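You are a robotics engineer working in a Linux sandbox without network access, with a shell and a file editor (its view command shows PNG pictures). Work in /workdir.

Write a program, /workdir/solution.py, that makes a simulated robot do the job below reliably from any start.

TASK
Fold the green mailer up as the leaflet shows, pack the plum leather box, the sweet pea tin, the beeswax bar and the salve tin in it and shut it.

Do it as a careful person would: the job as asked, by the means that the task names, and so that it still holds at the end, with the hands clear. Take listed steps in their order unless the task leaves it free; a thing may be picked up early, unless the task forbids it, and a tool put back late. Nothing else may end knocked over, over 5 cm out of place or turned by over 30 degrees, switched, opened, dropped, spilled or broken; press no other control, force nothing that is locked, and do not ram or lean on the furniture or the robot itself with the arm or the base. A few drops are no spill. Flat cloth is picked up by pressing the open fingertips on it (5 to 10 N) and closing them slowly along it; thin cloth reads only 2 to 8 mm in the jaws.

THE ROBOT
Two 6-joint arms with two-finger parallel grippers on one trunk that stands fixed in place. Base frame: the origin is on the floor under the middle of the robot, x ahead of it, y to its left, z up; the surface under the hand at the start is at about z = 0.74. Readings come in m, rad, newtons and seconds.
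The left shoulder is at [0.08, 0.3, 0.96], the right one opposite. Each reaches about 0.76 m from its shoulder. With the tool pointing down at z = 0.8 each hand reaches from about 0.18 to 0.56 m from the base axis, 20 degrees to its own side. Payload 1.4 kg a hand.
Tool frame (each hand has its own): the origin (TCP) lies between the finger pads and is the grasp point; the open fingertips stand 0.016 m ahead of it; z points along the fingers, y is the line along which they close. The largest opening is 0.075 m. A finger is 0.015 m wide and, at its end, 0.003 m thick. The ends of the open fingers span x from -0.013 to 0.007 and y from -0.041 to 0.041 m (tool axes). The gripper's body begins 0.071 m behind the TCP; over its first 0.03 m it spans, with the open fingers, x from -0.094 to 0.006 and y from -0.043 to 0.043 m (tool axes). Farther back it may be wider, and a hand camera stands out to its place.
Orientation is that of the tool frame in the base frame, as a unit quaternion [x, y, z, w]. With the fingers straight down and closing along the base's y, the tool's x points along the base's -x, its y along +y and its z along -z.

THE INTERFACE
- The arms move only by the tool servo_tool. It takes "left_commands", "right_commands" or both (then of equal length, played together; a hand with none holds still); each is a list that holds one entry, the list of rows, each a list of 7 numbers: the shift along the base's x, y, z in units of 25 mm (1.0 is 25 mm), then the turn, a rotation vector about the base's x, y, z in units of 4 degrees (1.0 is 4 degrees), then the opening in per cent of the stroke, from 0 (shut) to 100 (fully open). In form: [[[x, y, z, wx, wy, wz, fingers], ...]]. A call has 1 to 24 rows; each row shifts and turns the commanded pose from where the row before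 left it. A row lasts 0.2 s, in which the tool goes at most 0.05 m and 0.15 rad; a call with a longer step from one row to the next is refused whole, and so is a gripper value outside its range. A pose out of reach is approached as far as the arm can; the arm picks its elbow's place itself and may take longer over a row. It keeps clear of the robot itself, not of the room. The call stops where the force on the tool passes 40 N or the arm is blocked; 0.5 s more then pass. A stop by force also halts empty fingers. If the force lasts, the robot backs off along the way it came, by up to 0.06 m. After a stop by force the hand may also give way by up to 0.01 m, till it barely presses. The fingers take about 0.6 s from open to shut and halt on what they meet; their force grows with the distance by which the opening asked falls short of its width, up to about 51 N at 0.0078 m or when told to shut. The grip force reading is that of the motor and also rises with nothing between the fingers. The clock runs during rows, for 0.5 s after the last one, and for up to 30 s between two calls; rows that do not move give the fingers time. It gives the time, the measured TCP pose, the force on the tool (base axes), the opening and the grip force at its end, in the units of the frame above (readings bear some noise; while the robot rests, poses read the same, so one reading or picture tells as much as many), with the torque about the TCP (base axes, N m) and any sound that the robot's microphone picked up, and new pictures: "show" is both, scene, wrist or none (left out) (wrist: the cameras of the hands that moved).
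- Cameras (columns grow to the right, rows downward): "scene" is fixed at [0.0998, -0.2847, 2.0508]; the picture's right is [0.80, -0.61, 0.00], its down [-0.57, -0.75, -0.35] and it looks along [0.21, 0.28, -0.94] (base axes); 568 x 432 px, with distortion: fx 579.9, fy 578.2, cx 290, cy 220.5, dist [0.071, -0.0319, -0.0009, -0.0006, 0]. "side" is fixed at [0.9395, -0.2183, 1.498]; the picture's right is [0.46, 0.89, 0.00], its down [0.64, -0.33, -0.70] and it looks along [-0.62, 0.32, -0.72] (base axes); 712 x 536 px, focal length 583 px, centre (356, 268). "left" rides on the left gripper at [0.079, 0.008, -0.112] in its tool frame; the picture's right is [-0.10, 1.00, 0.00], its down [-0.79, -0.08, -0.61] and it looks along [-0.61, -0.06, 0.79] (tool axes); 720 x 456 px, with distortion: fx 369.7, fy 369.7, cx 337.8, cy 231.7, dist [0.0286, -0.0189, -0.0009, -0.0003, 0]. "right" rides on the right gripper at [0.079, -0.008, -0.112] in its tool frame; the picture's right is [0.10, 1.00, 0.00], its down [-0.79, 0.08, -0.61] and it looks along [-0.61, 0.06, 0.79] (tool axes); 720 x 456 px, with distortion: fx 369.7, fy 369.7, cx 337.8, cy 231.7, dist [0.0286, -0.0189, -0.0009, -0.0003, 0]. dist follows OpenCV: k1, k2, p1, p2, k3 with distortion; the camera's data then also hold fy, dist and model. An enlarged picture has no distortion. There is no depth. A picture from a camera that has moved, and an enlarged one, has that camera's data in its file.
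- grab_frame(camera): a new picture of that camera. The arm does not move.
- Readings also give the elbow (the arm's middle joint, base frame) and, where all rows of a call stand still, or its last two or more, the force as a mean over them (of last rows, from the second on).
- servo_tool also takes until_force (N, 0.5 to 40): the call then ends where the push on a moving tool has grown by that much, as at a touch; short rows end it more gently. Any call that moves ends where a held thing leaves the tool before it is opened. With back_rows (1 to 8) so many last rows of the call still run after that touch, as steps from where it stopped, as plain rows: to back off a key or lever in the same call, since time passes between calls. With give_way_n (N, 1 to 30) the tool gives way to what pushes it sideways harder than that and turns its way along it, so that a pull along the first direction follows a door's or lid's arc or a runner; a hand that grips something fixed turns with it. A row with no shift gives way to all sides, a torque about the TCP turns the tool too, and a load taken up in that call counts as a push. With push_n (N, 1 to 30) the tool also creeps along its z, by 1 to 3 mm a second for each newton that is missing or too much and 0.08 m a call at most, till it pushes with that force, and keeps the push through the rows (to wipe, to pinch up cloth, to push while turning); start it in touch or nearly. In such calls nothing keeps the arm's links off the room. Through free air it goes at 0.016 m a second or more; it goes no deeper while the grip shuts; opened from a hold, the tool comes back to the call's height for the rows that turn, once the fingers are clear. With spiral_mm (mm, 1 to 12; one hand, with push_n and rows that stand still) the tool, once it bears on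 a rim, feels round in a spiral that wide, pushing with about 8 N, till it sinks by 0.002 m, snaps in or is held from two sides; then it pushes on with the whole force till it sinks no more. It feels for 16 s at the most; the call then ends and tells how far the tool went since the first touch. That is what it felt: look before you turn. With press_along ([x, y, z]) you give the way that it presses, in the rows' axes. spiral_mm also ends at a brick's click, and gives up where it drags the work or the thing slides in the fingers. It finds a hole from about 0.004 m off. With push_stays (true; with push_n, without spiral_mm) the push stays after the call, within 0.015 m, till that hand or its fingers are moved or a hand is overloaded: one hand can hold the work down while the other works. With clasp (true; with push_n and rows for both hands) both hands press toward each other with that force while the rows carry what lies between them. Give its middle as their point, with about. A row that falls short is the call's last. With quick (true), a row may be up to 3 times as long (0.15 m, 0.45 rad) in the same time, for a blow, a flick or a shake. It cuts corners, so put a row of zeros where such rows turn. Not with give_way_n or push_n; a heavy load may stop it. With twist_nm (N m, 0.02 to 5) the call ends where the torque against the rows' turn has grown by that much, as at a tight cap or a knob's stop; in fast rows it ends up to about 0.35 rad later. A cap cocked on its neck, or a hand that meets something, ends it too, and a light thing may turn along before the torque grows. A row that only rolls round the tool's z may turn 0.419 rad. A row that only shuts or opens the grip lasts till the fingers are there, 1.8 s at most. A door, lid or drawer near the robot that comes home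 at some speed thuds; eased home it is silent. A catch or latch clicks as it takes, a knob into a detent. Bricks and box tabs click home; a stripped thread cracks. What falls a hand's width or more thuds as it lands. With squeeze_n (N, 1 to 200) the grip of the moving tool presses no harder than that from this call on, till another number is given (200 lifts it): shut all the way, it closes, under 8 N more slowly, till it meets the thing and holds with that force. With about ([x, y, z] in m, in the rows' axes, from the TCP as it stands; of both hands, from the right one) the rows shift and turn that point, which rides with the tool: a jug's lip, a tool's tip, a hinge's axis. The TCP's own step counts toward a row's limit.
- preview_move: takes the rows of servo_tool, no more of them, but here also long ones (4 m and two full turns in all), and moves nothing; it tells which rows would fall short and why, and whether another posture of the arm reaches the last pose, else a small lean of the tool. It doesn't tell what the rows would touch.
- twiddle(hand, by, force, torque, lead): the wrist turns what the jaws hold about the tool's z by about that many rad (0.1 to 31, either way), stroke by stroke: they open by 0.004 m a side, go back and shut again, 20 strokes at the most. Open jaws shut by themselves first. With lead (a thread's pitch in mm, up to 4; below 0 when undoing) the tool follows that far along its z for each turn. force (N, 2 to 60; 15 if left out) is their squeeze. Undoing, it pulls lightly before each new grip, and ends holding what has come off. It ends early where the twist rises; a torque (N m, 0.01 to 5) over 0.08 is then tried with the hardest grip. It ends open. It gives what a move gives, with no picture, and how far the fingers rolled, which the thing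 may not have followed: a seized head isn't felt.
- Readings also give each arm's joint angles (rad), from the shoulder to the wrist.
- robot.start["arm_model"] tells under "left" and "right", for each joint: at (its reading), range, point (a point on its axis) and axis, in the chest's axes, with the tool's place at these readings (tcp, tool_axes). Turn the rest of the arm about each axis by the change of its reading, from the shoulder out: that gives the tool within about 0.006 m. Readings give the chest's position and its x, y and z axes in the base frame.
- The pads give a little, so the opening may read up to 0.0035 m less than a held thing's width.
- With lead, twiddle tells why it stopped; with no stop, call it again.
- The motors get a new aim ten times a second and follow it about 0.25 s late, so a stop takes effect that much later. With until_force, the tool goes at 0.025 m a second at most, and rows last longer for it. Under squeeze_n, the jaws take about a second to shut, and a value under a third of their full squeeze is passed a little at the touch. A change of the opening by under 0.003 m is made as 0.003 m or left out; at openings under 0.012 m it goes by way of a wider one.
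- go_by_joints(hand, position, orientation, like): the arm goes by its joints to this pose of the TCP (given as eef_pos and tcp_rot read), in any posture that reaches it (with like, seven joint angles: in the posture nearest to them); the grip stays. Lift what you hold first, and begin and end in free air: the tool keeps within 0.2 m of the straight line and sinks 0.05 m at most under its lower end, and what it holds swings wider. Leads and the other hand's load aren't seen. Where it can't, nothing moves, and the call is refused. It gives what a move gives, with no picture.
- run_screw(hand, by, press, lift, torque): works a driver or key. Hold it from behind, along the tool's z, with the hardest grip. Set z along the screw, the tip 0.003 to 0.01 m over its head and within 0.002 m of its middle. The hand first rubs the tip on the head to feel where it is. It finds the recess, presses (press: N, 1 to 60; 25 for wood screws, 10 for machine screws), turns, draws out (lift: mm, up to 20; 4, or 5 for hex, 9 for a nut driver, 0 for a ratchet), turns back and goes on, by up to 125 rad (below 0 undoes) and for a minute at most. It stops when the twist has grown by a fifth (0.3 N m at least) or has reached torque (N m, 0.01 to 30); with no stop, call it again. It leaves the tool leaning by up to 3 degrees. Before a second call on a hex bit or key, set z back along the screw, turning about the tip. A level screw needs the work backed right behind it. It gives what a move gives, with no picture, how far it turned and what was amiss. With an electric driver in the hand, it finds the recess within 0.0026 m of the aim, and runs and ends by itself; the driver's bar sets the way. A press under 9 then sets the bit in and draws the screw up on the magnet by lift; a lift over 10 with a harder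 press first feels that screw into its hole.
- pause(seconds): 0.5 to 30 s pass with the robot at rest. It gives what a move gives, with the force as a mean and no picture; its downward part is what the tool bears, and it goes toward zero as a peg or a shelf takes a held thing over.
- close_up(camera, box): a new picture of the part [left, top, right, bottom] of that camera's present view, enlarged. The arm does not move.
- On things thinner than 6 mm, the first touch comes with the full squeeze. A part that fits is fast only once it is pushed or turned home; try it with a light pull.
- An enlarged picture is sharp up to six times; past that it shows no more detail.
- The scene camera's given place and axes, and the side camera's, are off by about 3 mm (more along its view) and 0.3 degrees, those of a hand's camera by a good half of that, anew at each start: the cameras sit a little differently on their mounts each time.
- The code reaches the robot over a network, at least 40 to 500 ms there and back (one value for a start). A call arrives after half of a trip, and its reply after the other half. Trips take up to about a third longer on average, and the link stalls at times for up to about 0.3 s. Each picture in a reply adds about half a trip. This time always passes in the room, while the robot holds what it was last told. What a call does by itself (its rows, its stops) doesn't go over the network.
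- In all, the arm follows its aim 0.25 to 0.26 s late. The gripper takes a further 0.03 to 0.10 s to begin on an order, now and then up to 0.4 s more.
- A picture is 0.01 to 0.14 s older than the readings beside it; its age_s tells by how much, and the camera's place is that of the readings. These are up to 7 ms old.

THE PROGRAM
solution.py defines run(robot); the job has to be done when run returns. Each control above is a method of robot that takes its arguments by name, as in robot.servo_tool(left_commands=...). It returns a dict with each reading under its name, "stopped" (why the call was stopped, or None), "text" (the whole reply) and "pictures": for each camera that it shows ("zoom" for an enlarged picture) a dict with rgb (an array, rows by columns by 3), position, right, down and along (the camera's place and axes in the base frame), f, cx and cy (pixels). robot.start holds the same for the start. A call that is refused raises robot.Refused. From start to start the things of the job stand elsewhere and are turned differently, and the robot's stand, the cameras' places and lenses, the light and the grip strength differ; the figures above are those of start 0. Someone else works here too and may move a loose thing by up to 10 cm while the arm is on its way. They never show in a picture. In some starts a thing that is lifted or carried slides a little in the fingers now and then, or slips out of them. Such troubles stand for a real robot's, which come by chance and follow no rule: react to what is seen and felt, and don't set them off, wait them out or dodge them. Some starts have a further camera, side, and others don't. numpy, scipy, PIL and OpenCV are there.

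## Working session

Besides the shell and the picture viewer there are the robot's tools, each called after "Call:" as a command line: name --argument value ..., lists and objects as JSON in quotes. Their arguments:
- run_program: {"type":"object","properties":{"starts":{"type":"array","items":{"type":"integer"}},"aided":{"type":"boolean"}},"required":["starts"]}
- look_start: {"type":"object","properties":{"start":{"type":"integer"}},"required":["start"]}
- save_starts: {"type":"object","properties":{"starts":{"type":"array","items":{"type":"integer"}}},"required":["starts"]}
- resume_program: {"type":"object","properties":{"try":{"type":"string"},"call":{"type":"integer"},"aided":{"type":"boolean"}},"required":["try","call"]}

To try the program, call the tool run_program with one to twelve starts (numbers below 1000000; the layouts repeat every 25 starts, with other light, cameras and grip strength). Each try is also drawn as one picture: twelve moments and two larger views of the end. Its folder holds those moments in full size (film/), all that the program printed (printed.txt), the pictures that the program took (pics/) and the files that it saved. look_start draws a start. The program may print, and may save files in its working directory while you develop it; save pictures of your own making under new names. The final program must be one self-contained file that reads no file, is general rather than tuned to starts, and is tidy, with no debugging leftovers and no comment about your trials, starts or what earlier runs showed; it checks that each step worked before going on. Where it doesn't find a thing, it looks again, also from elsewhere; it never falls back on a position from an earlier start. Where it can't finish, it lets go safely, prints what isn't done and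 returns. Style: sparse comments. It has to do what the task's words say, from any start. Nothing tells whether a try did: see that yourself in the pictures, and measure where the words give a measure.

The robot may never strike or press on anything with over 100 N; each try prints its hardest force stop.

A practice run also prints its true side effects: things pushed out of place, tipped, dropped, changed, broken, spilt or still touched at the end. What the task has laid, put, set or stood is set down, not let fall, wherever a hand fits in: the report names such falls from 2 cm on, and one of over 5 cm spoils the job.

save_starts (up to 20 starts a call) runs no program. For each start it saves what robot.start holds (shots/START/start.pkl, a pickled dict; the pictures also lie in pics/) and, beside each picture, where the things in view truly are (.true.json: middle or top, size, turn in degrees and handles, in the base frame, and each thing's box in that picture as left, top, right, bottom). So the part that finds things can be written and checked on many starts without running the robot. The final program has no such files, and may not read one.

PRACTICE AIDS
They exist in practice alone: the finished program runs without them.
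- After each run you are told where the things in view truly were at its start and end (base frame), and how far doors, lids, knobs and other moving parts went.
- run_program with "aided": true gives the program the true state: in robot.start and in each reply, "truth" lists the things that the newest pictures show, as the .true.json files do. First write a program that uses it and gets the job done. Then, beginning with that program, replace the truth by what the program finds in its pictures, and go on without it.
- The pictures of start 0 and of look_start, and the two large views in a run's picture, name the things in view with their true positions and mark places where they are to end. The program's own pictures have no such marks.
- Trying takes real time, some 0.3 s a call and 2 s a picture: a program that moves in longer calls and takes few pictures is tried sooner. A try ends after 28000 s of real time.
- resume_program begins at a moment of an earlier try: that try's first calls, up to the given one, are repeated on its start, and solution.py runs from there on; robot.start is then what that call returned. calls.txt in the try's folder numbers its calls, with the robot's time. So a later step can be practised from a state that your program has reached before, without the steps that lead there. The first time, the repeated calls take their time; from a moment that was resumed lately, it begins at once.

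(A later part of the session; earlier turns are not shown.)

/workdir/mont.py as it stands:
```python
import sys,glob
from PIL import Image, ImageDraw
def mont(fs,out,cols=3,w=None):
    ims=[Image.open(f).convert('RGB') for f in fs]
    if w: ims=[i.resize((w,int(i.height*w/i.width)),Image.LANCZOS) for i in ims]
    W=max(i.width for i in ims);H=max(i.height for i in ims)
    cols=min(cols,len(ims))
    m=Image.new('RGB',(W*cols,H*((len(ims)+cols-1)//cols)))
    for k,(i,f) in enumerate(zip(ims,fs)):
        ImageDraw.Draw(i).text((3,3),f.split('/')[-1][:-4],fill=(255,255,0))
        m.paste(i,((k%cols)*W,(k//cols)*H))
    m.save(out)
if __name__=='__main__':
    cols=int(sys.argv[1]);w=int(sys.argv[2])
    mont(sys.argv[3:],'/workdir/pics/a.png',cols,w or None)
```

```bash
cd /workdir; cat src/c_space.py; grep -n "TooNear\|TROUBLE\|STEP\|carry\|spot\|near" runs/053_start400/log.txt | tail -60 | cut -c1-260
```

```text
def finger_balls():
    """Rows of x, y (outward from the pad), z and radius in mm."""
    balls = []
    for z, r, n in ((14.5, 1.5, 3), (8, 2, 3), (0, 2.4, 4), (-10, 3, 5), (-22, 5, 5), (-36, 8, 5), (-52, 11, 5), (-64, 12, 5)):
        slant = max(-94, -6 - (16 - z) * 88 / 73)
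        for t in np.linspace(0, 1, n):
            thick = max(min(r, 3), r * (1 - 0.4 * t))
            balls.append((6 - r + t * (slant + 1.5 * thick - 6 + r), thick, z, thick))
    return balls


def tool_balls(hand, finger, rail, links):
    """Centres of the hand's balls, the radii of these and of the links' balls, and the jaw that carries each."""
    eye = np.array([90, 8 * SIDE[hand], -122])
    balls = [(x, jaw * y, z, r, jaw) for x, y, z, r in finger for jaw in (1, -1)]
    balls += [(*ball, 0) for ball in rail]
    balls += [(-44, 0, -115, 32, 0), (-44, 0, -140, 33, 0), (-44, 0, -170, 42, 0), (*eye, 20, 0)]
    balls += [(*(eye * (t, t, 1)), 10, 0) for t in (0, 0.22, 0.44, 0.66)]
    balls = np.array(balls, float)
    return balls[:, :3] / 1000, np.r_[balls[:, 3], links] / 1000, balls[:, 4]


FINE = {hand: tool_balls(hand, finger_balls(),
                         [(x, y, -86, 15) for x in (-79, -56, -32, -9) for y in (-28, 0, 28)]
                         + [(x, y, -78, 7) for x in (-87, -1) for y in (-36, 36)],
                         (41, 42, 41, 35, 35, 35, 52, 52, 46, 38, 38, 38)) for hand in HANDS}
COARSE = {hand: tool_balls(hand, [(-3, 2, 4, 13), (-17, 5, -22, 24), (-14, 10, -55, 25), (-48, 9, -50, 24), (-81, 11, -64, 19)],
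                           [(x, y, -85, 28) for x in (-74, -14) for y in (-23, 23)],
                           (40, 45, 50, 42, 35, 35, 54, 85, 46, 38, 38, 38)) for hand in HANDS}


def body(hand, q, gap, model):
    """Centres and radii of balls that cover the hand and the arm, for several sets of joint angles."""
    centres, radii, jaws = model[hand]
    centres = centres + np.outer(jaws * gap / 2, EY)
    T, points, axes = joint_frames(hand, np.reshape(q, (-1, 6)))
    _, shoulder, elbow, top, wrist, _ = points.transpose(1, 0, 2)
    knee = elbow + (top - elbow) * 0.29 + np.cross(top - elbow, axes[:, 1]) * 0.175
    links = [wrist + 0.063 * SIDE[hand] * axes[:, 4], (wrist + top) / 2] + [top + t * (knee - top) for t in (0, 0.24, 0.48, 0.72, 1)]
    links += [(knee + elbow) / 2] + [elbow + t * (shoulder - elbow) for t in (0, 0.25, 0.5, 0.75)]
    tool = centres @ T[:, :3, :3].transpose(0, 2, 1) + T[:, None, :3, 3]
    return np.concatenate([tool, np.stack(links, 1)], 1), radii


def box_distance(X, T, half):
    beyond = np.abs(apply(inv(T), X)) - half
    return np.linalg.norm(np.maximum(beyond, 0), axis=-1) + np.minimum(beyond.max(-1), 0)


STAND = [(pose(p=(0.025, 0, 0.82)), mm(135, 440, 30)), (pose(p=(0.025, 0, 0.85)), mm(138, 160, 18)),
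         (pose(p=(-0.1, 0, 1.2)), mm(40, 40, 400))]
MARGINS = np.r_[np.clip(0.14 * np.linalg.norm(FINE['left'][0] - TIP, axis=1) - 0.003, -0.002, 0.014), np.full(12, 0.016)]
ARM_MARGIN, STAND_MARGIN = 0.026, 0.016
TIGHT = 100


def stand_room(X, radii):
    return np.min([(box_distance(X[:, :-3], *box) - radii[:-3]).min(1) for box in STAND], 0)


def apart(left, right):
    (X, a), (Y, b) = left, right
    return (np.linalg.norm(X[:, :, None] - Y[:, None], axis=-1) - a[:, None] - b).min((1, 2))


def overlap(X, radii, others):
    flat, (centres, sizes) = X.reshape(-1, 3).astype(np.float32), (np.float32(part) for part in others)
    room = np.sqrt(np.abs((flat ** 2).sum(1) + (centres ** 2).sum(1)[:, None] - 2 * centres @ flat.T)) - sizes[:, None]
    return (radii - room.min(0).reshape(X.shape[:2])).max(1)


class Space:
    """What a hand keeps clear of: the table, panels, boxes, the robot's stand and the other arm.

    The arms keep apart both where they are and where their motors' aims lead, as the robot's own check asks."""

    def __init__(self, belief, panels, boxes, cargo, arm=None, lead=None):
        self.belief, self.panels, self.boxes, self.cargo, self.arm, self.lead = belief, panels, boxes, cargo, arm, lead

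    def beside(self, hand, T, gap, push=(0, 0, 0)):
        q = self.belief.links(hand, T)
        lead = q - self.belief[hand + ' joints'] + give(hand, q, push)
        arm, lead = ((X[0], radii) for X, radii in (body(hand, angles, gap, COARSE) for angles in (q, lead)))
        return Space(self.belief, self.panels, self.boxes, self.cargo, arm, lead)

    def room(self, X, reach):
        room = X[:, 2] - TABLE_Z
        for T, half in self.boxes:
            near = np.flatnonzero(X[:, 2] < T[2, 3] + np.abs(T[2, :3]) @ half + reach)
            room[near] = np.minimum(room[near], box_distance(X[near], T, half))
        for name, T in self.panels.items():
            off = np.abs(X @ T[:3, 2] - T[:3, 3] @ T[:3, 2] - CARD / 2) - CARD / 2
            near = np.flatnonzero(off < reach)
            flat = (X[near] - T[:3, 3]) @ T[:3, :2]
            beyond = PANELS[name].beyond(flat)
            room[near] = np.minimum(room[near], np.hypot(np.maximum(beyond, 0), np.maximum(off[near], 0)))
        return room

    def pierced(self, hand, T, gap):
        """For sequences of tool poses: at which of them a finger has passed through a panel."""
        centres, _, jaws = FINE[hand]
        X = (centres + np.outer(jaws * gap / 2, EY)) @ np.swapaxes(T[..., :3, :3], -1, -2) + T[..., None, :3, 3]
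        hits = np.zeros(X.shape[:-1], bool)[..., 1:, :]
        for name, frame in self.panels.items():
            local = apply(inv(frame), X) - CARD / 2 * EZ
            before, after = local[..., :-1, :, :], local[..., 1:, :, :]
            over = before[..., 2] * after[..., 2] < 0
            before, after = before[over], after[over]
            flat = (before + (after - before) * before[:, 2:] / (before - after)[:, 2:])[:, :2]
            hits[over] |= PANELS[name].beyond(flat) < 0.002
        return np.cumsum(hits.any(-1), -1) > 0

    def cost(self, hand, T, gap, extra=0.0, push=(0, 0, 0)):
        """Roughly the square, in mm, of how much room is missing at each tool pose; over TIGHT is too little."""
        q = self.belief.links(hand, T)
        lead = q - self.belief[hand + ' joints']
        cost = (np.maximum(0.115 - joint_room(lead), 0) * 110) ** 2
        live = np.flatnonzero(cost < 400)
        cost[cost >= 400] = 1e4
        if not len(live):
            return cost
        lead = lead[live] + give(hand, q[live], push)
        cost[live] += (np.maximum(0.04 - joint_room(lead), 0) * 100) ** 2
        lack = np.zeros(len(live))
        for angles, other in ((q[live], self.arm), (lead, self.lead)):
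            X, radii = body(hand, angles, gap, COARSE)
            lack = np.maximum(lack, STAND_MARGIN - stand_room(X, radii))
            if other:
                lack = np.maximum(lack, overlap(X, radii, other) + ARM_MARGIN + extra)
        cost[live] += (800 * lack) ** 2
        live = live[cost[live] < 400]
        X, radii = body(hand, q[live], gap, FINE)
        reach = np.tile(radii + MARGINS + extra, len(live))
        lack = 1000 * np.maximum(reach - self.room(apply(self.belief.trunk, X.reshape(-1, 3)), reach), 0).reshape(X.shape[:2])
        cost[live] += 0.7 * lack.max(1, initial=0) ** 2 + 0.15 * (lack ** 2).sum(1)
        if hand in self.cargo and len(live):
            X = self.cargo[hand] @ T[live, :3, :3].transpose(0, 2, 1) + T[live, None, :3, 3]
            room = self.room(X.reshape(-1, 3), 0.014 + extra).reshape(X.shape[:2]).min(1)
            cost[live] += (1000 * np.maximum(0.014 + extra - room, 0)) ** 2
        return cost


def orientations():
    k = np.arange(190) + 0.5
    tilt, bearing = np.arccos(1 - 1.1 * k / len(k)), k * np.pi * (3 - 5 ** 0.5)
    leans = Rot.from_rotvec(np.c_[np.cos(bearing), np.sin(bearing), 0 * k] * tilt[:, None]).as_matrix()
    return np.array([lean @ rot(EZ, roll) @ DOWN for lean in leans for roll in rad(np.arange(0, 360, 15))])


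ORIENTATIONS = orientations()
JITTER = Rot.from_rotvec(np.r_[[[0, 0, 0]], np.random.default_rng(0).normal(0, rad(4), (120, 3))]).as_matrix()


class Station:
    """A moment of a stroke: place(R) gives the tool poses for orientations R, and what each costs."""

    def __init__(self, space, gap=0.0, push=(0, 0, 0), place=None):
        self.place, self.space, self.gap, self.push = place, space, gap, push


def steer(hand, stations):
    """Tool poses through the stations that keep the most room and turn little, and the worst cost among them."""
    options, links = [ORIENTATIONS] * len(stations), stations[0].space.belief.links
    for _ in range(3):
        layers, total = [], None
        for station, R in zip(stations, options):
            T, wish = station.place(R)
            T, wish = T[wish < 200], wish[wish < 200]
            cost = station.space.cost(hand, T, station.gap, push=station.push)
            keep = np.flatnonzero(cost < 400)
            if not len(keep):
                return None, np.inf
            T, cost, own = T[keep], cost[keep], (cost + wish)[keep]
            came = None
            if layers:
                now, last = (np.float32(deg(links(hand, poses))) for poses in (T, layers[-1][0]))
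                turn = (now ** 2).sum(1)[:, None] + (last ** 2).sum(1) - 2 * now @ last.T
                through = total.astype(np.float32) + 0.02 * turn + 2 * np.maximum(turn - 26 ** 2, 0)
                came = through.argmin(1)
                own = own + through[np.arange(len(came)), came]
            layers.append((T, cost, came))
            total = own
        k, path, worst = total.argmin(), [], 0
        for T, cost, came in layers[::-1]:
            path.insert(0, T[k])
            worst = max(worst, cost[k])
            k = None if came is None else came[k]
        options = [JITTER @ T[:3, :3] for T in path]
    if np.abs(np.diff(links(hand, np.array(path)), axis=0)).max() > rad(32):
        worst = max(worst, 2 * TIGHT)
    return path, worst


def choose(hand, strokes, stations, wish):
    """The best of several whole strokes (stroke, station, 4, 4), and its worst cost."""
    worst, total = np.zeros(len(strokes)), np.array(wish, float)
    for k, station in enumerate(stations):
        live = np.flatnonzero(worst < 400)
        cost = station.space.cost(hand, strokes[live, k], station.gap, push=station.push)
        worst[live] = np.maximum(worst[live], cost)
        total[live] += cost / len(stations)
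    best = np.argmin(total + worst)
    return best, worst[best]


def joint_line(hand, A, B, belief, step=0.02):
    a, b = np.clip(belief.joints(hand, np.array([A, B])), Q_MIN, Q_MAX)
    shift, turn = distance(A, B)
    n = int(np.ceil(max(shift, 0.22 * turn, 0.2 * np.abs(a - b).max(), step) / step))
    return belief.tool(hand, a + np.arange(1, n + 1)[:, None] / n * (b - a))


def route(hand, A, B, gaps, space, extra, tries):
    """A way between two tool poses that is clear for both openings of the jaws, as a list of poses, or None."""
    random = np.random.default_rng(1)
    cramped = {gap: 10 + 1.3 * space.cost(hand, np.array([A, B]), gap, extra) for gap in gaps}

    def clear(T):
        fade = np.clip(1.3 - np.linalg.norm(T[:, None, :3, 3] - [A[:3, 3], B[:3, 3]], axis=2) / 0.03, 0, 1)
        return all(np.all(space.cost(hand, T, gap, extra) < np.maximum((fade * ends).max(1), 20)) for gap, ends in cramped.items())

    def leg(C, D):
        line = np.concatenate([[C], joint_line(hand, C, D, space.belief, 0.008)])
        return clear(line[::5]) and not any(space.pierced(hand, line, gap).any() for gap in gaps) and clear(line)

    def exits(T):
        ways = (EZ, -T[:3, 2], unit(EZ / 2 - T[:3, 2]), unit(EZ + SIDE[hand] * EY), SIDE[hand] * EY, unit(EZ - EX))
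        places = [shifted(T, length * way) for length in (0.04, 0.08, 0.13) for way in ways]
        return [T] + [C for C in places if clear(C[None]) and leg(T, C)]

    if leg(A, B):
        return list(joint_line(hand, A, B, space.belief))
    starts, ends = exits(A), exits(B)
    ways = [(C, D) for C in starts for D in ends]
    ways.sort(key=lambda way: sum(distance(*pair)[0] for pair in zip((A, *way), (*way, B))))
    ways = ways[1:40]
    for k in range(tries):
        C, D = starts[random.integers(len(starts))], ends[random.integers(len(ends))]
        via = between(C, D, random.uniform(0.2, 0.8))
        spread = 0.03 + 0.0008 * k
        via = pose(rot(random.normal(0, 4 * spread, 3), 1) @ via[:3, :3],
                   via[:3, 3] + spread * (random.normal(0, 1, 3) + EZ + SIDE[hand] * EY / 2))
        if clear(via[None]):
            ways.append((C, via, D))
    for way in ways:
        if all(leg(C, D) for C, D in zip(way, way[1:])):
            return [T for C, D in zip((A, *way), (*way, B)) if C is not D for T in joint_line(hand, C, D, space.belief)]
    return None
333:   spot salve tin right 0.37 [-7, -2, 0, 62]
334:TROUBLE Failure('the salve tin is not where it was') 
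336:STEP 21 find the salve tin 1 place [ 0.412  0.013 -0.096] None None
343:STEP 22 pack item 1 of 4 2 place [ 0.412  0.013 -0.096] None None
345:   carry right plum leather box 663 (0, 0) 15 589 73 5
346:   carry left beeswax bar 760 (0, -8) 15 662 97 5
347:   carry right salve tin 3 (315, 0) 45 0 0 0
349:   spot salve tin right 0.41 [88, -61, 0, 62]
350:   spot salve tin scene 0.31 [118, -85, 0, 62]
351:   spot salve tin side 0.4 [124, -67, 0, 62]
352:   spot salve tin right 0.35 [-4, -4, 0, 62]
363:STEP 23 pack item 2 of 4 1 place [ 0.411  0.012 -0.047] None None
365:   carry right plum leather box 673 (0, 0) 15 592 79 5
366:   carry left beeswax bar 769 (0, -8) 15 666 102 5
367:   carry left sweet pea tin 2 (270, 0) 20 0 0 0
369:   spot sweet pea tin left 0.65 [-3, -4, 0, 1]
383:STEP 24 pack item 3 of 4 1 place [ 0.412  0.013 -0.252] None None
385:   carry right plum leather box 681 (0, 0) 15 598 81 5
386:   carry left beeswax bar 771 (0, -8) 15 658 112 5
387:   carry right plum leather box 1 (0, 0) 0 0 0 0
389:   spot plum leather box right 0.73 [1, -4, 0, 0]
401:STEP 25 pack item 3 of 4 2 place [ 0.412  0.013 -0.252] None None
403:   carry right plum leather box 5 (0, 0) 30 0 3 2
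405:   spot plum leather box right 0.64 [-1, -4, 0, 1]
419:STEP 26 pack item 4 of 4 1 place [ 0.412  0.013 -0.25 ] None None
421:   carry left beeswax bar 778 (0, -8) 15 658 119 5
422:   carry left beeswax bar 42 (0, -9) 0 41 0 3
423:   carry right beeswax bar 30006 (0, 0) 25 30000 4 2
425:   spot beeswax bar left 0.72 [-1, -4, 0, 0]
428:TROUBLE TooNear('the arms would come too near each other') 
430:STEP 27 pack item 4 of 4 2 place [0.411 0.012 0.019] None None
432:   carry left beeswax bar 743 (0, -8) 15 648 93 5
433:   carry left beeswax bar 40 (0, -9) 0 39 0 3
434:   carry right beeswax bar 30005 (0, 0) 25 30000 3 2
436:   spot beeswax bar left 0.75 [1, -3, 0, 0]
439:TROUBLE TooNear('the arms would come too near each other') 
441:STEP 28 pack item 4 of 4 3 place [0.411 0.012 0.015] None None
443:   carry left beeswax bar 747 (0, -8) 15 652 93 5
444:   carry left beeswax bar 41 (0, -9) 0 40 0 3
445:   carry right beeswax bar 30005 (0, 0) 25 30000 3 2
447:   spot beeswax bar left 0.74 [1, -3, 0, 0]
451:TROUBLE TooNear('the arms would come too near each other') 
453:STEP 29 pack item 4 of 4 4 place [0.411 0.012 0.016] None None
455:   carry left beeswax bar 745 (0, -8) 15 650 93 5
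456:   carry left beeswax bar 40 (0, -9) 0 40 0 3
457:   carry right beeswax bar 30005 (0, 0) 25 30000 3 2
459:   spot beeswax bar left 0.74 [0, -3, 0, 0]
463:TROUBLE TooNear('the arms would come too near each other') 
465:STEP 30 pack item 4 of 4 5 place [0.411 0.012 0.019] None None
467:   carry left beeswax bar 747 (0, -8) 15 653 92 5
468:   carry left beeswax bar 41 (0, -9) 0 40 0 3
469:   carry right beeswax bar 30005 (0, 0) 25 30000 3 2
471:   spot beeswax bar left 0.73 [1, -3, 0, 0]
473:TROUBLE TooNear('the arms would come too near each other') 
475:STEP 31 pack item 4 of 4 6 place [0.411 0.012 0.024] None None
477:   carry left beeswax bar 746 (0, -8) 15 652 92 5
478:   carry left beeswax bar 41 (0, -9) 0 40 0 3
479:   carry right beeswax bar 30005 (0, 0) 25 30000 3 2
481:   spot beeswax bar left 0.73 [0, -3, 0, 0]
484:TROUBLE TooNear('the arms would come too near each other') 
```

```bash
cd /workdir; cat rl.py; cat src/x_base.py; sed -n 419,430p runs/053_start400/log.txt | cut -c1-400; ls runs/053_start400 | head -80; grep -n preview runs/053_start400/calls.txt | tail -20
```

```text
from dry import *
def picture_files(run):
    P=[p for p in sorted(glob.glob(f'runs/{run}/pics/*.png'),key=lambda p:int(p.split('/')[-1].split('_')[0])) if '/000_' not in p]
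    C=[int(l.split()[0]) for l in open(f'runs/{run}/calls.txt') if l[0].isdigit() and l.split()[-1] in('close_up','grab_frame')][-len(P):]
    return dict(zip(C,P))
def at_call(run,k,n):
    w=ck(f'{run}/ck_{k:02d}.pkl')
    for d in pickle.load(open(f'runs/{run}/data.pkl','rb')):
        if d['n']<=n: a=w.arms[d['h']]; a.q=d['q']; a.way=d['way']; a.push=d['push']; a.gap=d['rows'][-1][6]*.00075
    return w
def views_of(w,run,calls):
    F=picture_files(run); V=[]
    for n in calls:
        p=load(F[n]); c=F[n].split('_')[-1][:-4]
        V.append(w.view(c if c in HANDS else min(w.fixed,key=lambda k:np.linalg.norm(w.fixed[k].mount[:3,3]-p['position'])),p))
    return V
def angs(w): return ' '.join(f'{SHORT(k)}:{v:.0f}' for k,v in w.belief.angles.items() if abs(v)>1.5)


import pickle, os, time, traceback
np.set_printoptions(suppress=True, precision=3, linewidth=200)
LOG = open('log.txt', 'w')
def log(*a):
    print(*a, file=LOG, flush=True)
SHORT = lambda k: k.replace('left ', 'L').replace('right ', 'R').replace(' wall', '').replace('wall ', '').replace('lid wing', 'wing').replace('front ear', 'fe').replace('back ear', 'be').replace('lid tuck', 'tuck').replace(' flap', '')
LONG = {SHORT(n): n for n in FOLDS}
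ITEM_NAMES = ('plum leather box', 'sweet pea tin', 'beeswax bar', 'salve tin')
def tool(down, across):
    z = unit(down); x = unit(np.asarray(across, float) - z * (z @ across))
    return np.c_[x, np.cross(z, x), z]
class _P(pickle.Pickler):
    def persistent_id(s, o):
        if isinstance(o, type) and globals().get(o.__name__) is o: return o.__name__
class _U(pickle.Unpickler):
    def persistent_load(s, n): return globals()[n]
class X(Job):
    cheat = False; fresh = (); limit = 1100
    def __init__(s, robot):
        s.n = 0; s.fing = {}; s.ang = {}; s.data = []; s.t = 0; s.trueM = None; s.true = {}; s.seen = set()
        super().__init__(robot)
        s.note(robot.start); log('wall clock', time.strftime('%X'))
    def note(s, r):
        for t in r.get('truth') or []:
            s.true[t['name']] = t
            if 'now' in t and t['name'].startswith('green'): s.ang[SHORT(t['name'][13:])] = t['now']; s.seen.add(SHORT(t['name'][13:]))
            if t['name'] == 'green mailer': s.trueM = pose(rot(EZ, rad(t['yaw'] + 90)), t['centre'][:2] + [.74]); s.tilt = t['tilt']; s.truez = t['centre'][2]
    def true_things(s):
        for n in ITEM_NAMES:
            if n in s.true: t = s.true[n]; s.things[n] = pose(rot(EZ, rad(t['yaw'])), t['centre']), np.array(t['size']) / 2
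    def show_truth(s, tag, belief=True):
        if s.trueM is None:
            log('  ', tag, s.n, f'{s.t:.0f}s', s.belief['place'], ' '.join(f'{SHORT(k)}:{v:.0f}' for k, v in s.belief.angles.items() if abs(v) > .6)); return
        b = s.belief.angles
        log('  ', tag, s.n, f'{s.t:.0f}s', 'dM', (apply(inv(s.M), s.trueM[:3, 3])[:2] * 1000).round(1).tolist(), round(deg(rotvec(s.trueM[:3, :3] @ s.M[:3, :3].T))[2], 1), f'tilt{s.tilt}' if s.tilt else '',
            ' '.join(f"{k}:{v:.0f}{'' if k in s.seen else '?'}" + (f'({b[LONG[k]]:.0f})' if k in LONG and abs(b[LONG[k]] - v) > 1.5 else '') for k, v in sorted(s.ang.items()) if abs(v) > .6 or k in LONG and abs(b[LONG[k]]) > 1.5))
        s.fresh, s.seen = s.seen, set()
    def adopt(s):
        s.belief.set('place', (*s.trueM[:2, 3], heading(s.trueM)), [1e-3, 1e-3, .01])
        for k, v in s.ang.items():
            if k in LONG and (k in s.fresh or not s.cheat): s.belief.set(LONG[k], rad(v), .01)
    def look(s, *a, **k):
        views, count = super().look(*a, **k)
        s.show_truth('LOOK ' + str(count.astype(int).tolist()))
        return views, count
    def item_error(s, name, T):
        t = s.true.get(name)
        if not t: return (T[:2, 3] * 1000).round().tolist()
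        return ((T[:3, 3] - t['centre']) * 1000).round().astype(int).tolist() + [round((deg(heading(T)) - t['yaw'] + 90) % 180 - 90)]
    def announce(s, what):
        s.k = getattr(s, 'k', 0) + 1
        log('STEP', s.k, what, s.tries[what], 'place', s.belief['place'] * (1, 1, 57.3), s.holding, s.grip)
        s.tries[what] -= 1; s.checkpoint(f'{s.k:02d}'); s.tries[what] += 1
        if s.t > s.limit: raise SystemExit
    def trouble(s, failure):
        log('TROUBLE', repr(failure), traceback.format_exc()[-500:] if not isinstance(failure, Failure) else '')
    def recover(s, failure):
        try: super().recover(failure)
        except Exception as e: log('TROUBLE in recover', traceback.format_exc()[-500:]); raise
    def report(s):
        if s.trueM is None: return
        s.zoom('side' if 'side' in s.fixed else 'scene', s.outline()); s.show_truth('MID')
        for h, a in s.arms.items():
            if np.abs(a.aim.push).max() > .5 and a.aim.push[2] > -10:
                d = solve_joints(h, a.sent) - a.q
                fr = FRICTION + FRICTION_RISE * np.abs(loads(h, a.q, a.push)); tau = STIFFNESS * (d - a.way * fr); J = np.array([give(h, a.q, e) * STIFFNESS for e in np.eye(3)]); w = 1 / (STIFFNESS * fr)
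                F = np.linalg.lstsq(J.T * w[:, None], tau * w, rcond=None)[0]
                log('      force', h, (F @ s.M[:3, :3]).round(1), 'ff', (a.aim.push @ s.M[:3, :3]).round(1))
    M = property(lambda s: s.belief.M)
    def checkpoint(s, name):
        d = dict(s.__dict__); d.pop('robot'); d['data'] = []
        _P(open(f'ck_{name}.pkl', 'wb')).dump(d); log('CHECKPOINT', name, s.n, f't={s.t}', time.strftime('%X'), f'cpu {time.process_time():.0f}')
    @classmethod
    def restore(c, robot, f):
        s = c.__new__(c); s.__dict__.update(_U(open('/workdir/runs/' + f, 'rb')).load()); s.robot = robot; s.n0 = s.n
        for k, v in dict(cargo={}, clicks=0, home=s.M, bounds=mm(280, 280, 440)).items(): s.__dict__.setdefault(k, v)
        s.belief.__dict__.setdefault('locked', set())
        return s
    def rewind(s, run, n):
        s.n = n; s.note(s.robot.start)
        for h, a in s.arms.items():
            a.read(s.robot.start)
            D = [d for d in pickle.load(open(f'/workdir/runs/{run}/data.pkl', 'rb')) if d['h'] == h and d['n'] <= n]
            if D:
                d = D[-1]; a.restart(d['rows'][-1][6] * STROKE / 100); a.way, a.push = d['way'], d['push']; a.path = a.links
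                a.aim = Aim(a.T, a.aim.gap, a.push); a.sent = joint_frames(h, d['cmd'])[0]
    def call(s, control, **k):
        before = {h: a.q.copy() for h, a in s.arms.items()}
        s.n += 1
        r = super().call(control, **k); s.t = r.get('time', s.t); s.note(r)
        if control == 'servo_tool':
            extra = [l[:150] for l in r['text'].split('\n') if not l.startswith(('time', 'left_', 'right_', 'chest', 'left joints', 'right joints', 'truth', 'stopped')) and l]
            log(s.n, f'{s.t:.0f}s', *[f"{h[0]} {s.tip(h).round().astype(int).tolist()} e{((a.T[:3,3]-a.aim.T[:3,3])@s.M[:3,:3]*1000).round(0).astype(int).tolist()} F{a.force.round().astype(int).tolist()} g{a.gap*1000:.0f}" for h, a in s.arms.items() if h + '_commands' in k], (r['stopped'] or '')[:90], extra or '')
            for h, a in s.arms.items():
                if h + '_commands' in k:
                    s.data.append(dict(n=s.n, h=h, q=a.q, before=before[h], cmd=solve_joints(h, a.sent), wanted=a.wanted, way=a.way, push=a.aim.push, rows=k[h + '_commands'][0], F=a.force))
            pickle.dump(s.data, open('data.pkl', 'wb'))
        return r
    def tip(s, h):
        return (apply(inv(s.M) @ s.arms[h].T, (0, s.fing.get(h, 0) * s.arms[h].gap / 2, .016)) * 1000).round(1)
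    def at(s, p, R, f=0, gap=.075, push=(0, 0, 0)):
        a = Aim(s.M @ pose(R, np.array(p) / 1000 - R @ np.array([0, f * gap / 2, .016])), gap, s.M[:3, :3] @ push); a.f = f
        return a
    def go(s, left=None, right=None, settle=False, **k):
        P = {h: v if isinstance(v, list) else [v] for h, v in (('left', left), ('right', right)) if v is not None}
        for h, v in P.items():
            for a in v:
                s.fing[h] = getattr(a, 'f', 0)
                if joint_room(solve_joints(h, a.T)) < .02: log('   TIGHT', h, solve_joints(h, a.T))
        r = s.move(P, **k)
        if settle: s.settle(P)
        return r
def guard(f):
    def run(robot):
        try: f(robot)
        except (Exception, SystemExit):
            log(traceback.format_exc()[-900:])
        log('END', time.strftime('%X'), f'cpu {time.process_time():.0f}')
    return run
STEP 26 pack item 4 of 4 1 place [ 0.412  0.013 -0.25 ] None None
CHECKPOINT 26 407 t=696.9 22:08:26 cpu 155
   carry left beeswax bar 778 (0, -8) 15 658 119 5
   carry left beeswax bar 42 (0, -9) 0 41 0 3
   carry right beeswax bar 30006 (0, 0) 25 30000 4 2
408 703s l [-181, 389, 60] e[-3, -1, -4] F[0, -1, 1] g54 r [-101, -313, 173] e[-1, 0, -1] F[4, 1, 1] g40  
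   spot beeswax bar left 0.72 [-1, -4, 0, 0]
410 705s l [-182, 390, 28] e[-2, -1, -3] F[0, 0, 3] g54  
411 706s l [-181, 390, 30] e[-2, 0, -2] F[0, 0, -3] g54  
TROUBLE TooNear('the arms would come too near each other') 
   LOOK [598, 553] 416 706s dM [0.6, 3.1] -0.0  Lbe:90?(88) Lfe:90(93) Linner:89 Louter:90? Ltop:90? Lwing:1? Rbe:90(87) Rfe:90(87) Rinner:89 Router:90 Rtop:90 back:90 front:89
STEP 27 pack item 4 of 4 2 place [0.411 0.012 0.019] None None
calls.txt
ck_01.pkl
ck_02.pkl
ck_03.pkl
ck_04.pkl
ck_05.pkl
ck_06.pkl
ck_07.pkl
ck_08.pkl
ck_09.pkl
ck_10.pkl
ck_11.pkl
ck_12.pkl
ck_13.pkl
ck_14.pkl
ck_15.pkl
ck_16.pkl
ck_17.pkl
ck_18.pkl
ck_19.pkl
ck_20.pkl
ck_21.pkl
ck_22.pkl
ck_23.pkl
ck_24.pkl
ck_25.pkl
ck_26.pkl
ck_27.pkl
ck_28.pkl
ck_29.pkl
ck_30.pkl
ck_31.pkl
ck_end.pkl
data.pkl
film
film.png
log.txt
pics
printed.txt
solution.py
73:73 161.2 s preview_move
75:75 162.8 s preview_move
77:77 164.4 s preview_move
233:233 444.4 s preview_move
269:269 504.7 s preview_move
275:275 511.4 s preview_move
276:276 511.5 s preview_move
279:279 515.2 s preview_move
281:281 517.5 s preview_move
283:283 518.9 s preview_move
285:285 520.1 s preview_move
291:291 527.6 s preview_move
412:412 706.2 s preview_move
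421:421 715.5 s preview_move
431:431 726.6 s preview_move
441:441 737.8 s preview_move
449:449 746.4 s preview_move
458:458 756.2 s preview_move
```

```bash
cd /workdir; cat dry.py | head -150; sed -n 1,152p src/a_core.py
```

```text
"""kinematic dry run of the job"""
import sys,glob,pickle,json,time,io,os
os.environ['OMP_NUM_THREADS']=os.environ['OPENBLAS_NUM_THREADS']='1'
from util import load,truth,Image
for _f in sorted(glob.glob('/workdir/src/[a-w]_*.py')): exec(compile(open(_f).read(),_f,'exec'))
exec(compile(open('/workdir/src/x_base.py').read().replace("open('log.txt', 'w')","sys.stdout"),'x_base','exec'))
_d=open('/workdir/dev.py').read(); exec(_d[_d.index('def true_M'):])
VERB=[0]
def log(*a):
    if VERB[0]: print(*a)
class Fake:
    class Refused(Exception): pass
    def __init__(s,st): s.start=pickle.load(open(f'/workdir/shots/{st}/start.pkl','rb'))
class Dry(X):
    noise=0; width=.04; hist=()
    def move(s,paths,step=.025,turn=.11,rest=0,**k):
        P={h:spread(s.arms[h].aim,p,step,turn) for h,p in paths.items()}
        s.t+=.2*(np.ceil(max(l for l,_ in P.values()))+rest+1)+.8
        for h,(l,at) in P.items():
            a=s.arms[h]; was=a.aim.gap; a.aim=at(1); a.path=s.belief.joints(h,a.aim.T); a.push=a.aim.push; a.q=a.wanted=a.path-slack(loads(h,a.path,a.push),a.way); a.sent=joint_frames(h,a.q)[0]
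            a.gap=a.aim.gap or (a.gap if was==0 else {SQUEEZE:.06,CARRY:s.width,35:.009,40:.002}.get(k.get('squeeze_n'),0))
            if k.get('squeeze_n')==6: s.clicks+=2; a.gap=.009
    def look(s,cameras=None,folds=(),guesses=()):
        s.t+=.4
        if guesses and 'lid' in guesses[0]: put(s,lid=91,tuck=90)
        elif guesses: put(s,**guesses[1 if s.tries['lift the right side']==1 and 'right outer' in guesses[0] else 2])
        if s.noise and cameras is None: s.belief.x[s.belief.at['place']]+=s.rng.normal(0,s.noise,3)*(1,1,6)
        for name, T in s.packed.items(): s.things[name] = s.belief.M @ T, ITEMS[name].half
        return [],np.array([50.,50.])
    def carry(s,plan,name): s.width=plan.width; super().carry(plan,name)
    def report(s): pass
    def refind(s,*a): pass
    def watch_for_items(s,*a): pass
    def check_contents(s): s.arrange(PARKED); s.checked=True
    def settle(s,*a,**k): pass
    def checkpoint(s,n): pass
    def let_go(s):
        if s.grip in('front','ears') and not s.belief.locked and not s.handing: put(s,front=43)
        super().let_go()
    handing=False
    def hold(s,*a):
        s.handing=True; super().hold(*a); s.handing=False
    def announce(s,what):
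        log('STEP',what,round(s.t),s.belief['place']*(1,1,57.3),f'cpu {time.process_time():.0f}')
        s.hist+=(what,)
        if what==s.until: raise SystemExit
    until=None
    def trouble(s,f):
        s.hist+=('!! '+repr(f),); log(traceback.format_exc()[-600:] if not isinstance(f,Failure) else repr(f))
def mk(st=None,P=None,seed=0,**ang):
    w=Dry(Fake(16 if st is None else st)); M=true_M(st) if P is None else pose(rot(EZ,rad(P[2])),(P[0],P[1],.74))
    w.belief.set('place',(*M[:2,3],heading(M)),.001); w.rng=np.random.default_rng(seed)
    w.home=M[:3,3]; w.edge=w.outline()[:,0].min()-.015
    if st is not None:
        for n,t in truth(st).items():
            if n in ITEM_NAMES: w.things[n]=pose(rot(EZ,rad(t['yaw'])),t['centre']),np.array(t['size'])/2
    w.move({h:[PARKED[h]] for h in HANDS}); put(w,**ang); return w
def put(w,**ang):
    for k,v in ang.items(): w.belief.set(LONG.get(k,k),rad(v),.01)
def ck(f):
    return Dry.restore(None,f)
def pic(w,views=((180,50),(-90,25),(-35,30)),hands=None,state=None,size=.7,text=''):
    H=hands or [(h,a.aim.T,a.aim.gap) for h,a in w.arms.items()]
    return [draw(w.belief.poses(state),H,w.M[:3,3]+.08*EZ,az=az+deg(heading(w.M)),el=el,size=size,boxes=list(w.things.values()),text=text) for az,el in views]
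if __name__=='__main__':
    VERB[0]=int(sys.argv[2]) if len(sys.argv)>2 else 0
    for st in eval(sys.argv[1]):
        w=mk(st); w.noise=float(sys.argv[3]) if len(sys.argv)>3 else 0; c=time.process_time()
        if len(w.things)<4: print(st,'missing',set(ITEMS)-set(w.things)); w.packed={n:pose(p=ITEMS[n].place+.011*EZ) for n in ITEMS if n not in w.things}; w.things.update({n:(pose(p=(2,0,0)),ITEMS[n].half) for n in w.packed})
        so=sys.stdout
        r=w.work()
        print(st,r,f't={w.t:.0f} cpu={time.process_time()-c:.0f}',[h for k,h in enumerate(w.hist) if h.startswith(('!!','move')) or h in w.hist[:k]],flush=True)
import re
from collections import Counter
from contextlib import suppress
from functools import partial
from itertools import chain, product
from operator import itemgetter

import cv2
import numpy as np
from scipy.spatial.transform import Rotation as Rot

HANDS = ('left', 'right')
SIDE = {'left': 1, 'right': -1}
OTHER = {'left': 'right', 'right': 'left'}
EX, EY, EZ = np.eye(3)
TABLE_Z = 0.74
rad, deg = np.radians, np.degrees


class Failure(Exception):
    pass


class Stopped(Failure):
    pass


class TooNear(Failure):
    pass


class NoPlan(Failure):
    pass


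def mm(*values):
    return np.array(values, float) / 1000


def unit(v):
    return np.asarray(v, float) / np.linalg.norm(v)


def rot(axis, angle):
    return cv2.Rodrigues(np.asarray(axis, float) * float(angle))[0]


def rotvec(R):
    return Rot.from_matrix(R).as_rotvec()


def pose(R=np.eye(3), p=(0, 0, 0)):
    T = np.zeros(np.broadcast_shapes(np.shape(R)[:-2], np.shape(p)[:-1]) + (4, 4))
    T[..., :3, :3], T[..., :3, 3], T[..., 3, 3] = R, p, 1
    return T


def inv(T):
    return pose(T[:3, :3].T, -T[:3, :3].T @ T[:3, 3])


def apply(T, X):
    return np.asarray(X, float) @ T[:3, :3].T + T[:3, 3]


def hinge(point, axis, angle):
    R = rot(axis, angle)
    return pose(R, point - R @ point)


def shifted(T, by):
    return pose(p=by) @ T


def between(A, B, t):
    turn = rotvec(B[:3, :3] @ A[:3, :3].T)
    return pose(rot(turn, t) @ A[:3, :3], A[:3, 3] + t * (B[:3, 3] - A[:3, 3]))


def distance(A, B):
    return np.linalg.norm(A[:3, 3] - B[:3, 3]), np.linalg.norm(rotvec(A[:3, :3] @ B[:3, :3].T))


def heading(T):
    return np.arctan2(T[1, 0], T[0, 0])


def steps(first, last, size):
    return np.linspace(first, last, max(2, int(np.ceil(abs(last - first) / size)) + 1))


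Q_MIN = np.array([-2.583, -1.536, 0.3, -1.536, 0.035, -2.059])
Q_MAX = np.array([3.019, 2.059, 3.054, 1.536, 3.107, 2.059])
STIFFNESS = np.array([80, 80, 80, 10, 10, 10.0])
UPPER_ARM, FOREARM = 0.264, np.hypot(0.245, 0.06)
DOWN = np.diag([-1.0, 1.0, -1.0])
TIP, PALM, SLANT = mm(0, 0, 16), mm(6, 0, -71), mm(-33, 0, -6.4)
STROKE = 0.075


def joint_frames(hand, q):
    """Tool pose, and a point and the axis of each joint."""
    s = SIDE[hand]
    q0, q1, q2, q3, q4, q5 = np.moveaxis(q, -1, 0)[..., None]
    ahead = np.cos(q0) * EX - s * np.sin(q0) * EY
    across = np.cos(q0) * EY + s * np.sin(q0) * EX

    def slanted(angle):
        return np.sin(angle) * ahead + np.cos(angle) * EZ

    foot = 0 * ahead + (0.06, 0.3 * s, 0.96)
    shoulder = foot + 0.02 * ahead
    elbow = shoulder + UPPER_ARM * slanted(q1)
    top = elbow + 0.245 * slanted(q1 + q2) + 0.06 * slanted(q1 + q2 - np.pi / 2)
    down, forward = slanted(q1 + q2 + q3), slanted(q1 + q2 + q3 - np.pi / 2)
    wrist = top + 0.074 * down
    z, side = np.sin(q4) * down - s * np.cos(q4) * across, np.sin(q4) * across + s * np.cos(q4) * down
    x, y = -np.cos(q5) * forward - s * np.sin(q5) * side, np.cos(q5) * side - s * np.sin(q5) * forward
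    return (pose(np.stack([x, y, z], -1), wrist + 0.044 * x + 0.1663 * z),
            np.stack([foot, shoulder, elbow, top, wrist, wrist], -2),
            np.stack([0 * ahead - s * EZ, across, across, across, s * forward, -s * z], -2))


def give(hand, q, push, contact=TIP):
    """How far the soft joints' aims must lead for this point of the tool to exert this force."""
    T, points, axes = joint_frames(hand, q)
    tip = T[..., None, :3, :] @ (*contact, 1)
    return np.cross(axes, tip - points) @ np.asarray(push, float) / STIFFNESS


def solve_joints(hand, T):
    """Elbow-up joint angles for tool poses; the arm is stretched out where it is too short."""
    s = SIDE[hand]
    x, y, z = np.moveaxis(T[..., :3, :] @ (-0.044, 0, -0.1663, 1) - (0.06, 0.3 * s, 0.96), -1, 0)
    yaw = np.arctan2(y, x)
    R = T[..., :3, :3] @ DOWN
    cos, sin = np.cos(yaw)[..., None], np.sin(yaw)[..., None]
    ahead, across = cos * R[..., 0, :] + sin * R[..., 1, :], cos * R[..., 1, :] - sin * R[..., 0, :]
    pitch = np.arctan2(ahead[..., 2], R[..., 2, 2])
    lean = -np.arcsin(np.clip(across[..., 2], -1, 1))
    roll = np.arctan2(across[..., 0], across[..., 1])
    u, v = np.hypot(x, y) - 0.02 + 0.074 * np.sin(pitch), z + 0.074 * np.cos(pitch)
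    c = (u * u + v * v - UPPER_ARM ** 2 - FOREARM ** 2) / (2 * UPPER_ARM * FOREARM)
    bend = np.arccos(np.clip(c, -1, 1))
    shoulder = np.arctan2(u, v) - np.arctan2(FOREARM * np.sin(bend), UPPER_ARM + FOREARM * np.cos(bend))
    elbow = bend + np.arctan2(0.06, 0.245)
    return np.stack([-s * yaw, shoulder, elbow, pitch + np.pi - shoulder - elbow, np.pi / 2 + s * lean, s * roll], -1)


def joint_room(q):
    """How far the joints are from their limits, and the elbow and the wrist from lying straight."""
    return np.min([np.minimum(q - Q_MIN, Q_MAX - q).min(-1), q[..., 2] - 0.5, q[..., 4] - 0.09], 0)
```

```bash
cd /workdir; grep -n "STEP\|spot\|carry\|TROUBLE\|seek" runs/053_start404/log.txt | tail -75 | cut -c1-220; cat pp.py
```

```text
2:STEP 1 find the mailer 1 place [0. 0. 0.] None None
10:   seek plum leather box [(0.51, [5, 5, 0, 1]), (0.58, [2, 5, 0, 0]), (0.0, [5, 5, 0, 1])]
11:   seek beeswax bar [(0.83, [3, 4, 0, 0])]
12:   seek salve tin [(0.81, [2, 5, 0, 24])]
13:   seek sweet pea tin [(0.6, [3, 4, 0, -1]), (0.48, [2, 6, 0, -1]), (0.67, [2, 3, 0, 0])]
14:STEP 2 start the back wall 1 place [ 0.305 -0.004 -4.015] None None
48:STEP 3 fold the back wall 1 place [ 0.386 -0.008  2.283] None None
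65:STEP 4 fold the back wall 2 place [ 0.385 -0.007  2.554] right None
75:STEP 5 start the front wall 1 place [ 0.384 -0.008  2.807] right None
113:STEP 6 stand the front wall up 1 place [ 0.383 -0.009  2.115] right ear
128:STEP 7 fold the right front ear 1 place [ 0.385 -0.01   1.058] left front
139:STEP 8 fold the right back ear 1 place [ 0.385 -0.01   1.169] left front
149:STEP 9 raise the back wall 1 place [ 0.385 -0.01   1.251] left front
160:STEP 10 brace the walls 1 place [ 0.385 -0.01   1.227] left front
174:STEP 11 fold the left front ear 1 place [ 0.385 -0.01   1.297] right ears
185:STEP 12 fold the left back ear 1 place [ 0.386 -0.01   1.498] right ears
195:STEP 13 lift the left side 1 place [ 0.386 -0.01   1.471] right ears
212:STEP 14 fold the left side 1 place [ 0.385 -0.011  1.4  ] right ears
237:STEP 15 fold the right back ear 2 place [ 0.385 -0.011  1.638] left side
248:STEP 16 lift the right side 1 place [ 0.385 -0.01   1.595] left side
266:STEP 17 fold the right side 1 place [ 0.385 -0.01   1.548] left side
293:STEP 18 centre the box 1 place [ 0.386 -0.01   1.838] right side
300:STEP 19 pack item 1 of 4 1 place [ 0.41   0.    -0.624] right side
305:   carry right plum leather box 726 (0, -8) 15 700 25 5
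306:   carry left beeswax bar 12 (0, 0) 25 0 10 2
308:   spot beeswax bar left 0.73 [-2, 0, 0, 0]
321:STEP 20 pack item 2 of 4 1 place [ 0.409 -0.001 -0.334] None None
323:   carry right plum leather box 734 (0, -8) 15 702 30 5
324:   carry right salve tin 3 (270, 0) 45 0 0 0
326:   spot salve tin right 0.6 [0, 2, 0, 24]
339:STEP 21 pack item 3 of 4 1 place [ 0.409 -0.003 -0.344] None None
341:   carry right plum leather box 725 (0, -8) 15 692 31 5
342:   carry left sweet pea tin 1 (90, 0) 20 0 0 0
344:   spot sweet pea tin left 0.64 [0, 2, 0, -1]
356:STEP 22 pack item 4 of 4 1 place [ 0.408 -0.001 -0.861] None None
358:   carry right plum leather box 720 (0, -8) 15 687 31 5
359:   carry right plum leather box 8 (0, 0) 0 7 0 1
361:   spot plum leather box right 0.29 [10, 6, 0, -11]
362:   spot plum leather box scene 0.01 [41, -25, 0, -12]
363:   spot plum leather box side 0.32 [3, 5, 0, -3]
364:   spot plum leather box right 0.3 [-1, 14, 0, 69]
365:TROUBLE Failure('the plum leather box is not where it was') 
367:STEP 23 find the plum leather box 1 place [ 0.408 -0.001 -0.915] None None
369:   seek plum leather box [(0.3, [-4, 571, 0, 73])]
371:   seek plum leather box [(0.31, [221, -153, 0, -25]), (0.24, [220, -153, 0, -25]), (-0.24, [226, -149, 0, 83])]
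373:   seek plum leather box [(0.43, [4, 4, 0, 1]), (0.49, [3, 4, 0, -1]), (0.33, [-1, -16, 0, 68])]
375:   seek plum leather box [(0.35, [275, 134, 0, -2]), (-0.09, [276, 100, 0, -69]), (0.29, [288, 131, 0, 89])]
377:   seek plum leather box [(0.52, [4, 4, 0, 0]), (0.57, [3, 3, 0, -1]), (0.0, [4, 4, 0, 0])]
378:STEP 24 pack item 4 of 4 2 place [ 0.408 -0.001 -0.915] None None
380:   carry right plum leather box 669 (0, -8) 10 264 403 5
381:   carry right plum leather box 8 (0, 0) 0 7 0 1
382:   carry left plum leather box 30005 (0, 0) 25 30000 3 2
384:   spot plum leather box right 0.29 [9, 5, 0, -13]
385:   spot plum leather box scene 0.0 [3, 3, 0, -1]
386:   spot plum leather box side 0.32 [3, 5, 0, -3]
387:   spot plum leather box right 0.29 [-3, 14, 0, 71]
388:TROUBLE Failure('the plum leather box has moved') 
390:STEP 25 pack item 4 of 4 3 place [ 0.408 -0.001 -0.881] None None
392:   carry right plum leather box 3439 (180, -8) 30 3432 4 2
393:   carry right plum leather box 2321 (180, 18) 0 2320 0 0
394:   carry left plum leather box 3387 (180, -8) 45 3372 12 8
405:STEP 26 pack item 4 of 4 4 place [ 0.406  0.037 -2.073] left side
410:   carry right plum leather box 3500 (180, -8) 30 3493 4 2
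411:   carry right plum leather box 2373 (180, 18) 0 2372 0 2
412:   carry left plum leather box 3429 (180, -8) 45 3414 12 8
423:STEP 27 pack item 4 of 4 5 place [ 0.404  0.073 -2.923] left side
428:   carry right plum leather box 3549 (180, -8) 30 3542 4 2
429:   carry right plum leather box 2414 (180, 18) 0 2413 0 2
430:   carry left plum leather box 3465 (180, -8) 45 3449 12 8
441:STEP 28 pack item 4 of 4 6 place [ 0.4    0.11  -3.659] left side
446:   carry right plum leather box 3614 (180, -8) 30 3597 15 20
447:   carry right plum leather box 2459 (180, 18) 0 2458 0 0
448:   carry left plum leather box 3497 (180, -8) 45 3481 12 8
"""pp.py RUN COLS W call... : montage of the pictures that these calls took"""
import sys,glob,subprocess
run=sys.argv[1]; P=[p for p in sorted(glob.glob(f'runs/{run}/pics/*.png'),key=lambda p:int(p.split('/')[-1].split('_')[0])) if '/000_' not in p]
C=[int(l.split()[0]) for l in open(f'runs/{run}/calls.txt') if l[0].isdigit() and l.split()[-1] in('close_up','grab_frame')]
C=C[-len(P):]
F=[P[C.index(int(n))] for n in sys.argv[4:]]; print(len(C),len(P),F)
subprocess.run(['python3','mont.py',*sys.argv[2:4],*F])
```

```bash
cd /workdir; sed -n 356,366p runs/053_start404/log.txt | cut -c1-200; sed -n 322,334p runs/053_start404/calls.txt; python3 pp.py 053_start404 3 600 327 328 329
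```

```text
STEP 22 pack item 4 of 4 1 place [ 0.408 -0.001 -0.861] None None
CHECKPOINT 22 325 t=591.2 22:03:24 cpu 155
   carry right plum leather box 720 (0, -8) 15 687 31 5
   carry right plum leather box 8 (0, 0) 0 7 0 1
326 596s l [-105, 298, 174] e[-3, -1, 0] F[3, -1, 1] g40 r [-188, -350, 63] e[-1, 0, -1] F[3, 1, 0] g69  
   spot plum leather box right 0.29 [10, 6, 0, -11]
   spot plum leather box scene 0.01 [41, -25, 0, -12]
   spot plum leather box side 0.32 [3, 5, 0, -3]
   spot plum leather box right 0.3 [-1, 14, 0, 69]
TROUBLE Failure('the plum leather box is not where it was') 
   LOOK [447, 346] 333 596s dM [-2.9, -3.3] -0.1  Lbe:90(82) Lfe:90(87) Linner:89 Louter:90 Ltop:91 Lwing:1(3) Rbe:90?(87) Rfe:90(87) Rinner:92(90) Router:90 Rtop:87(90) Rwing:1?(3) back:89 front:89
322 585.2 s servo_tool
323 586.2 s servo_tool
324 588.2 s servo_tool
325 591.2 s servo_tool
326 596.5 s servo_tool
327 596.5 s grab_frame
328 596.9 s close_up
329 597.2 s close_up
330 597.5 s close_up
331 597.6 s close_up
332 597.7 s grab_frame
333 597.9 s grab_frame
334 600.3 s close_up
242 242 ['runs/053_start404/pics/369_right.png', 'runs/053_start404/pics/370_zoom.png', 'runs/053_start404/pics/371_zoom.png']
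```

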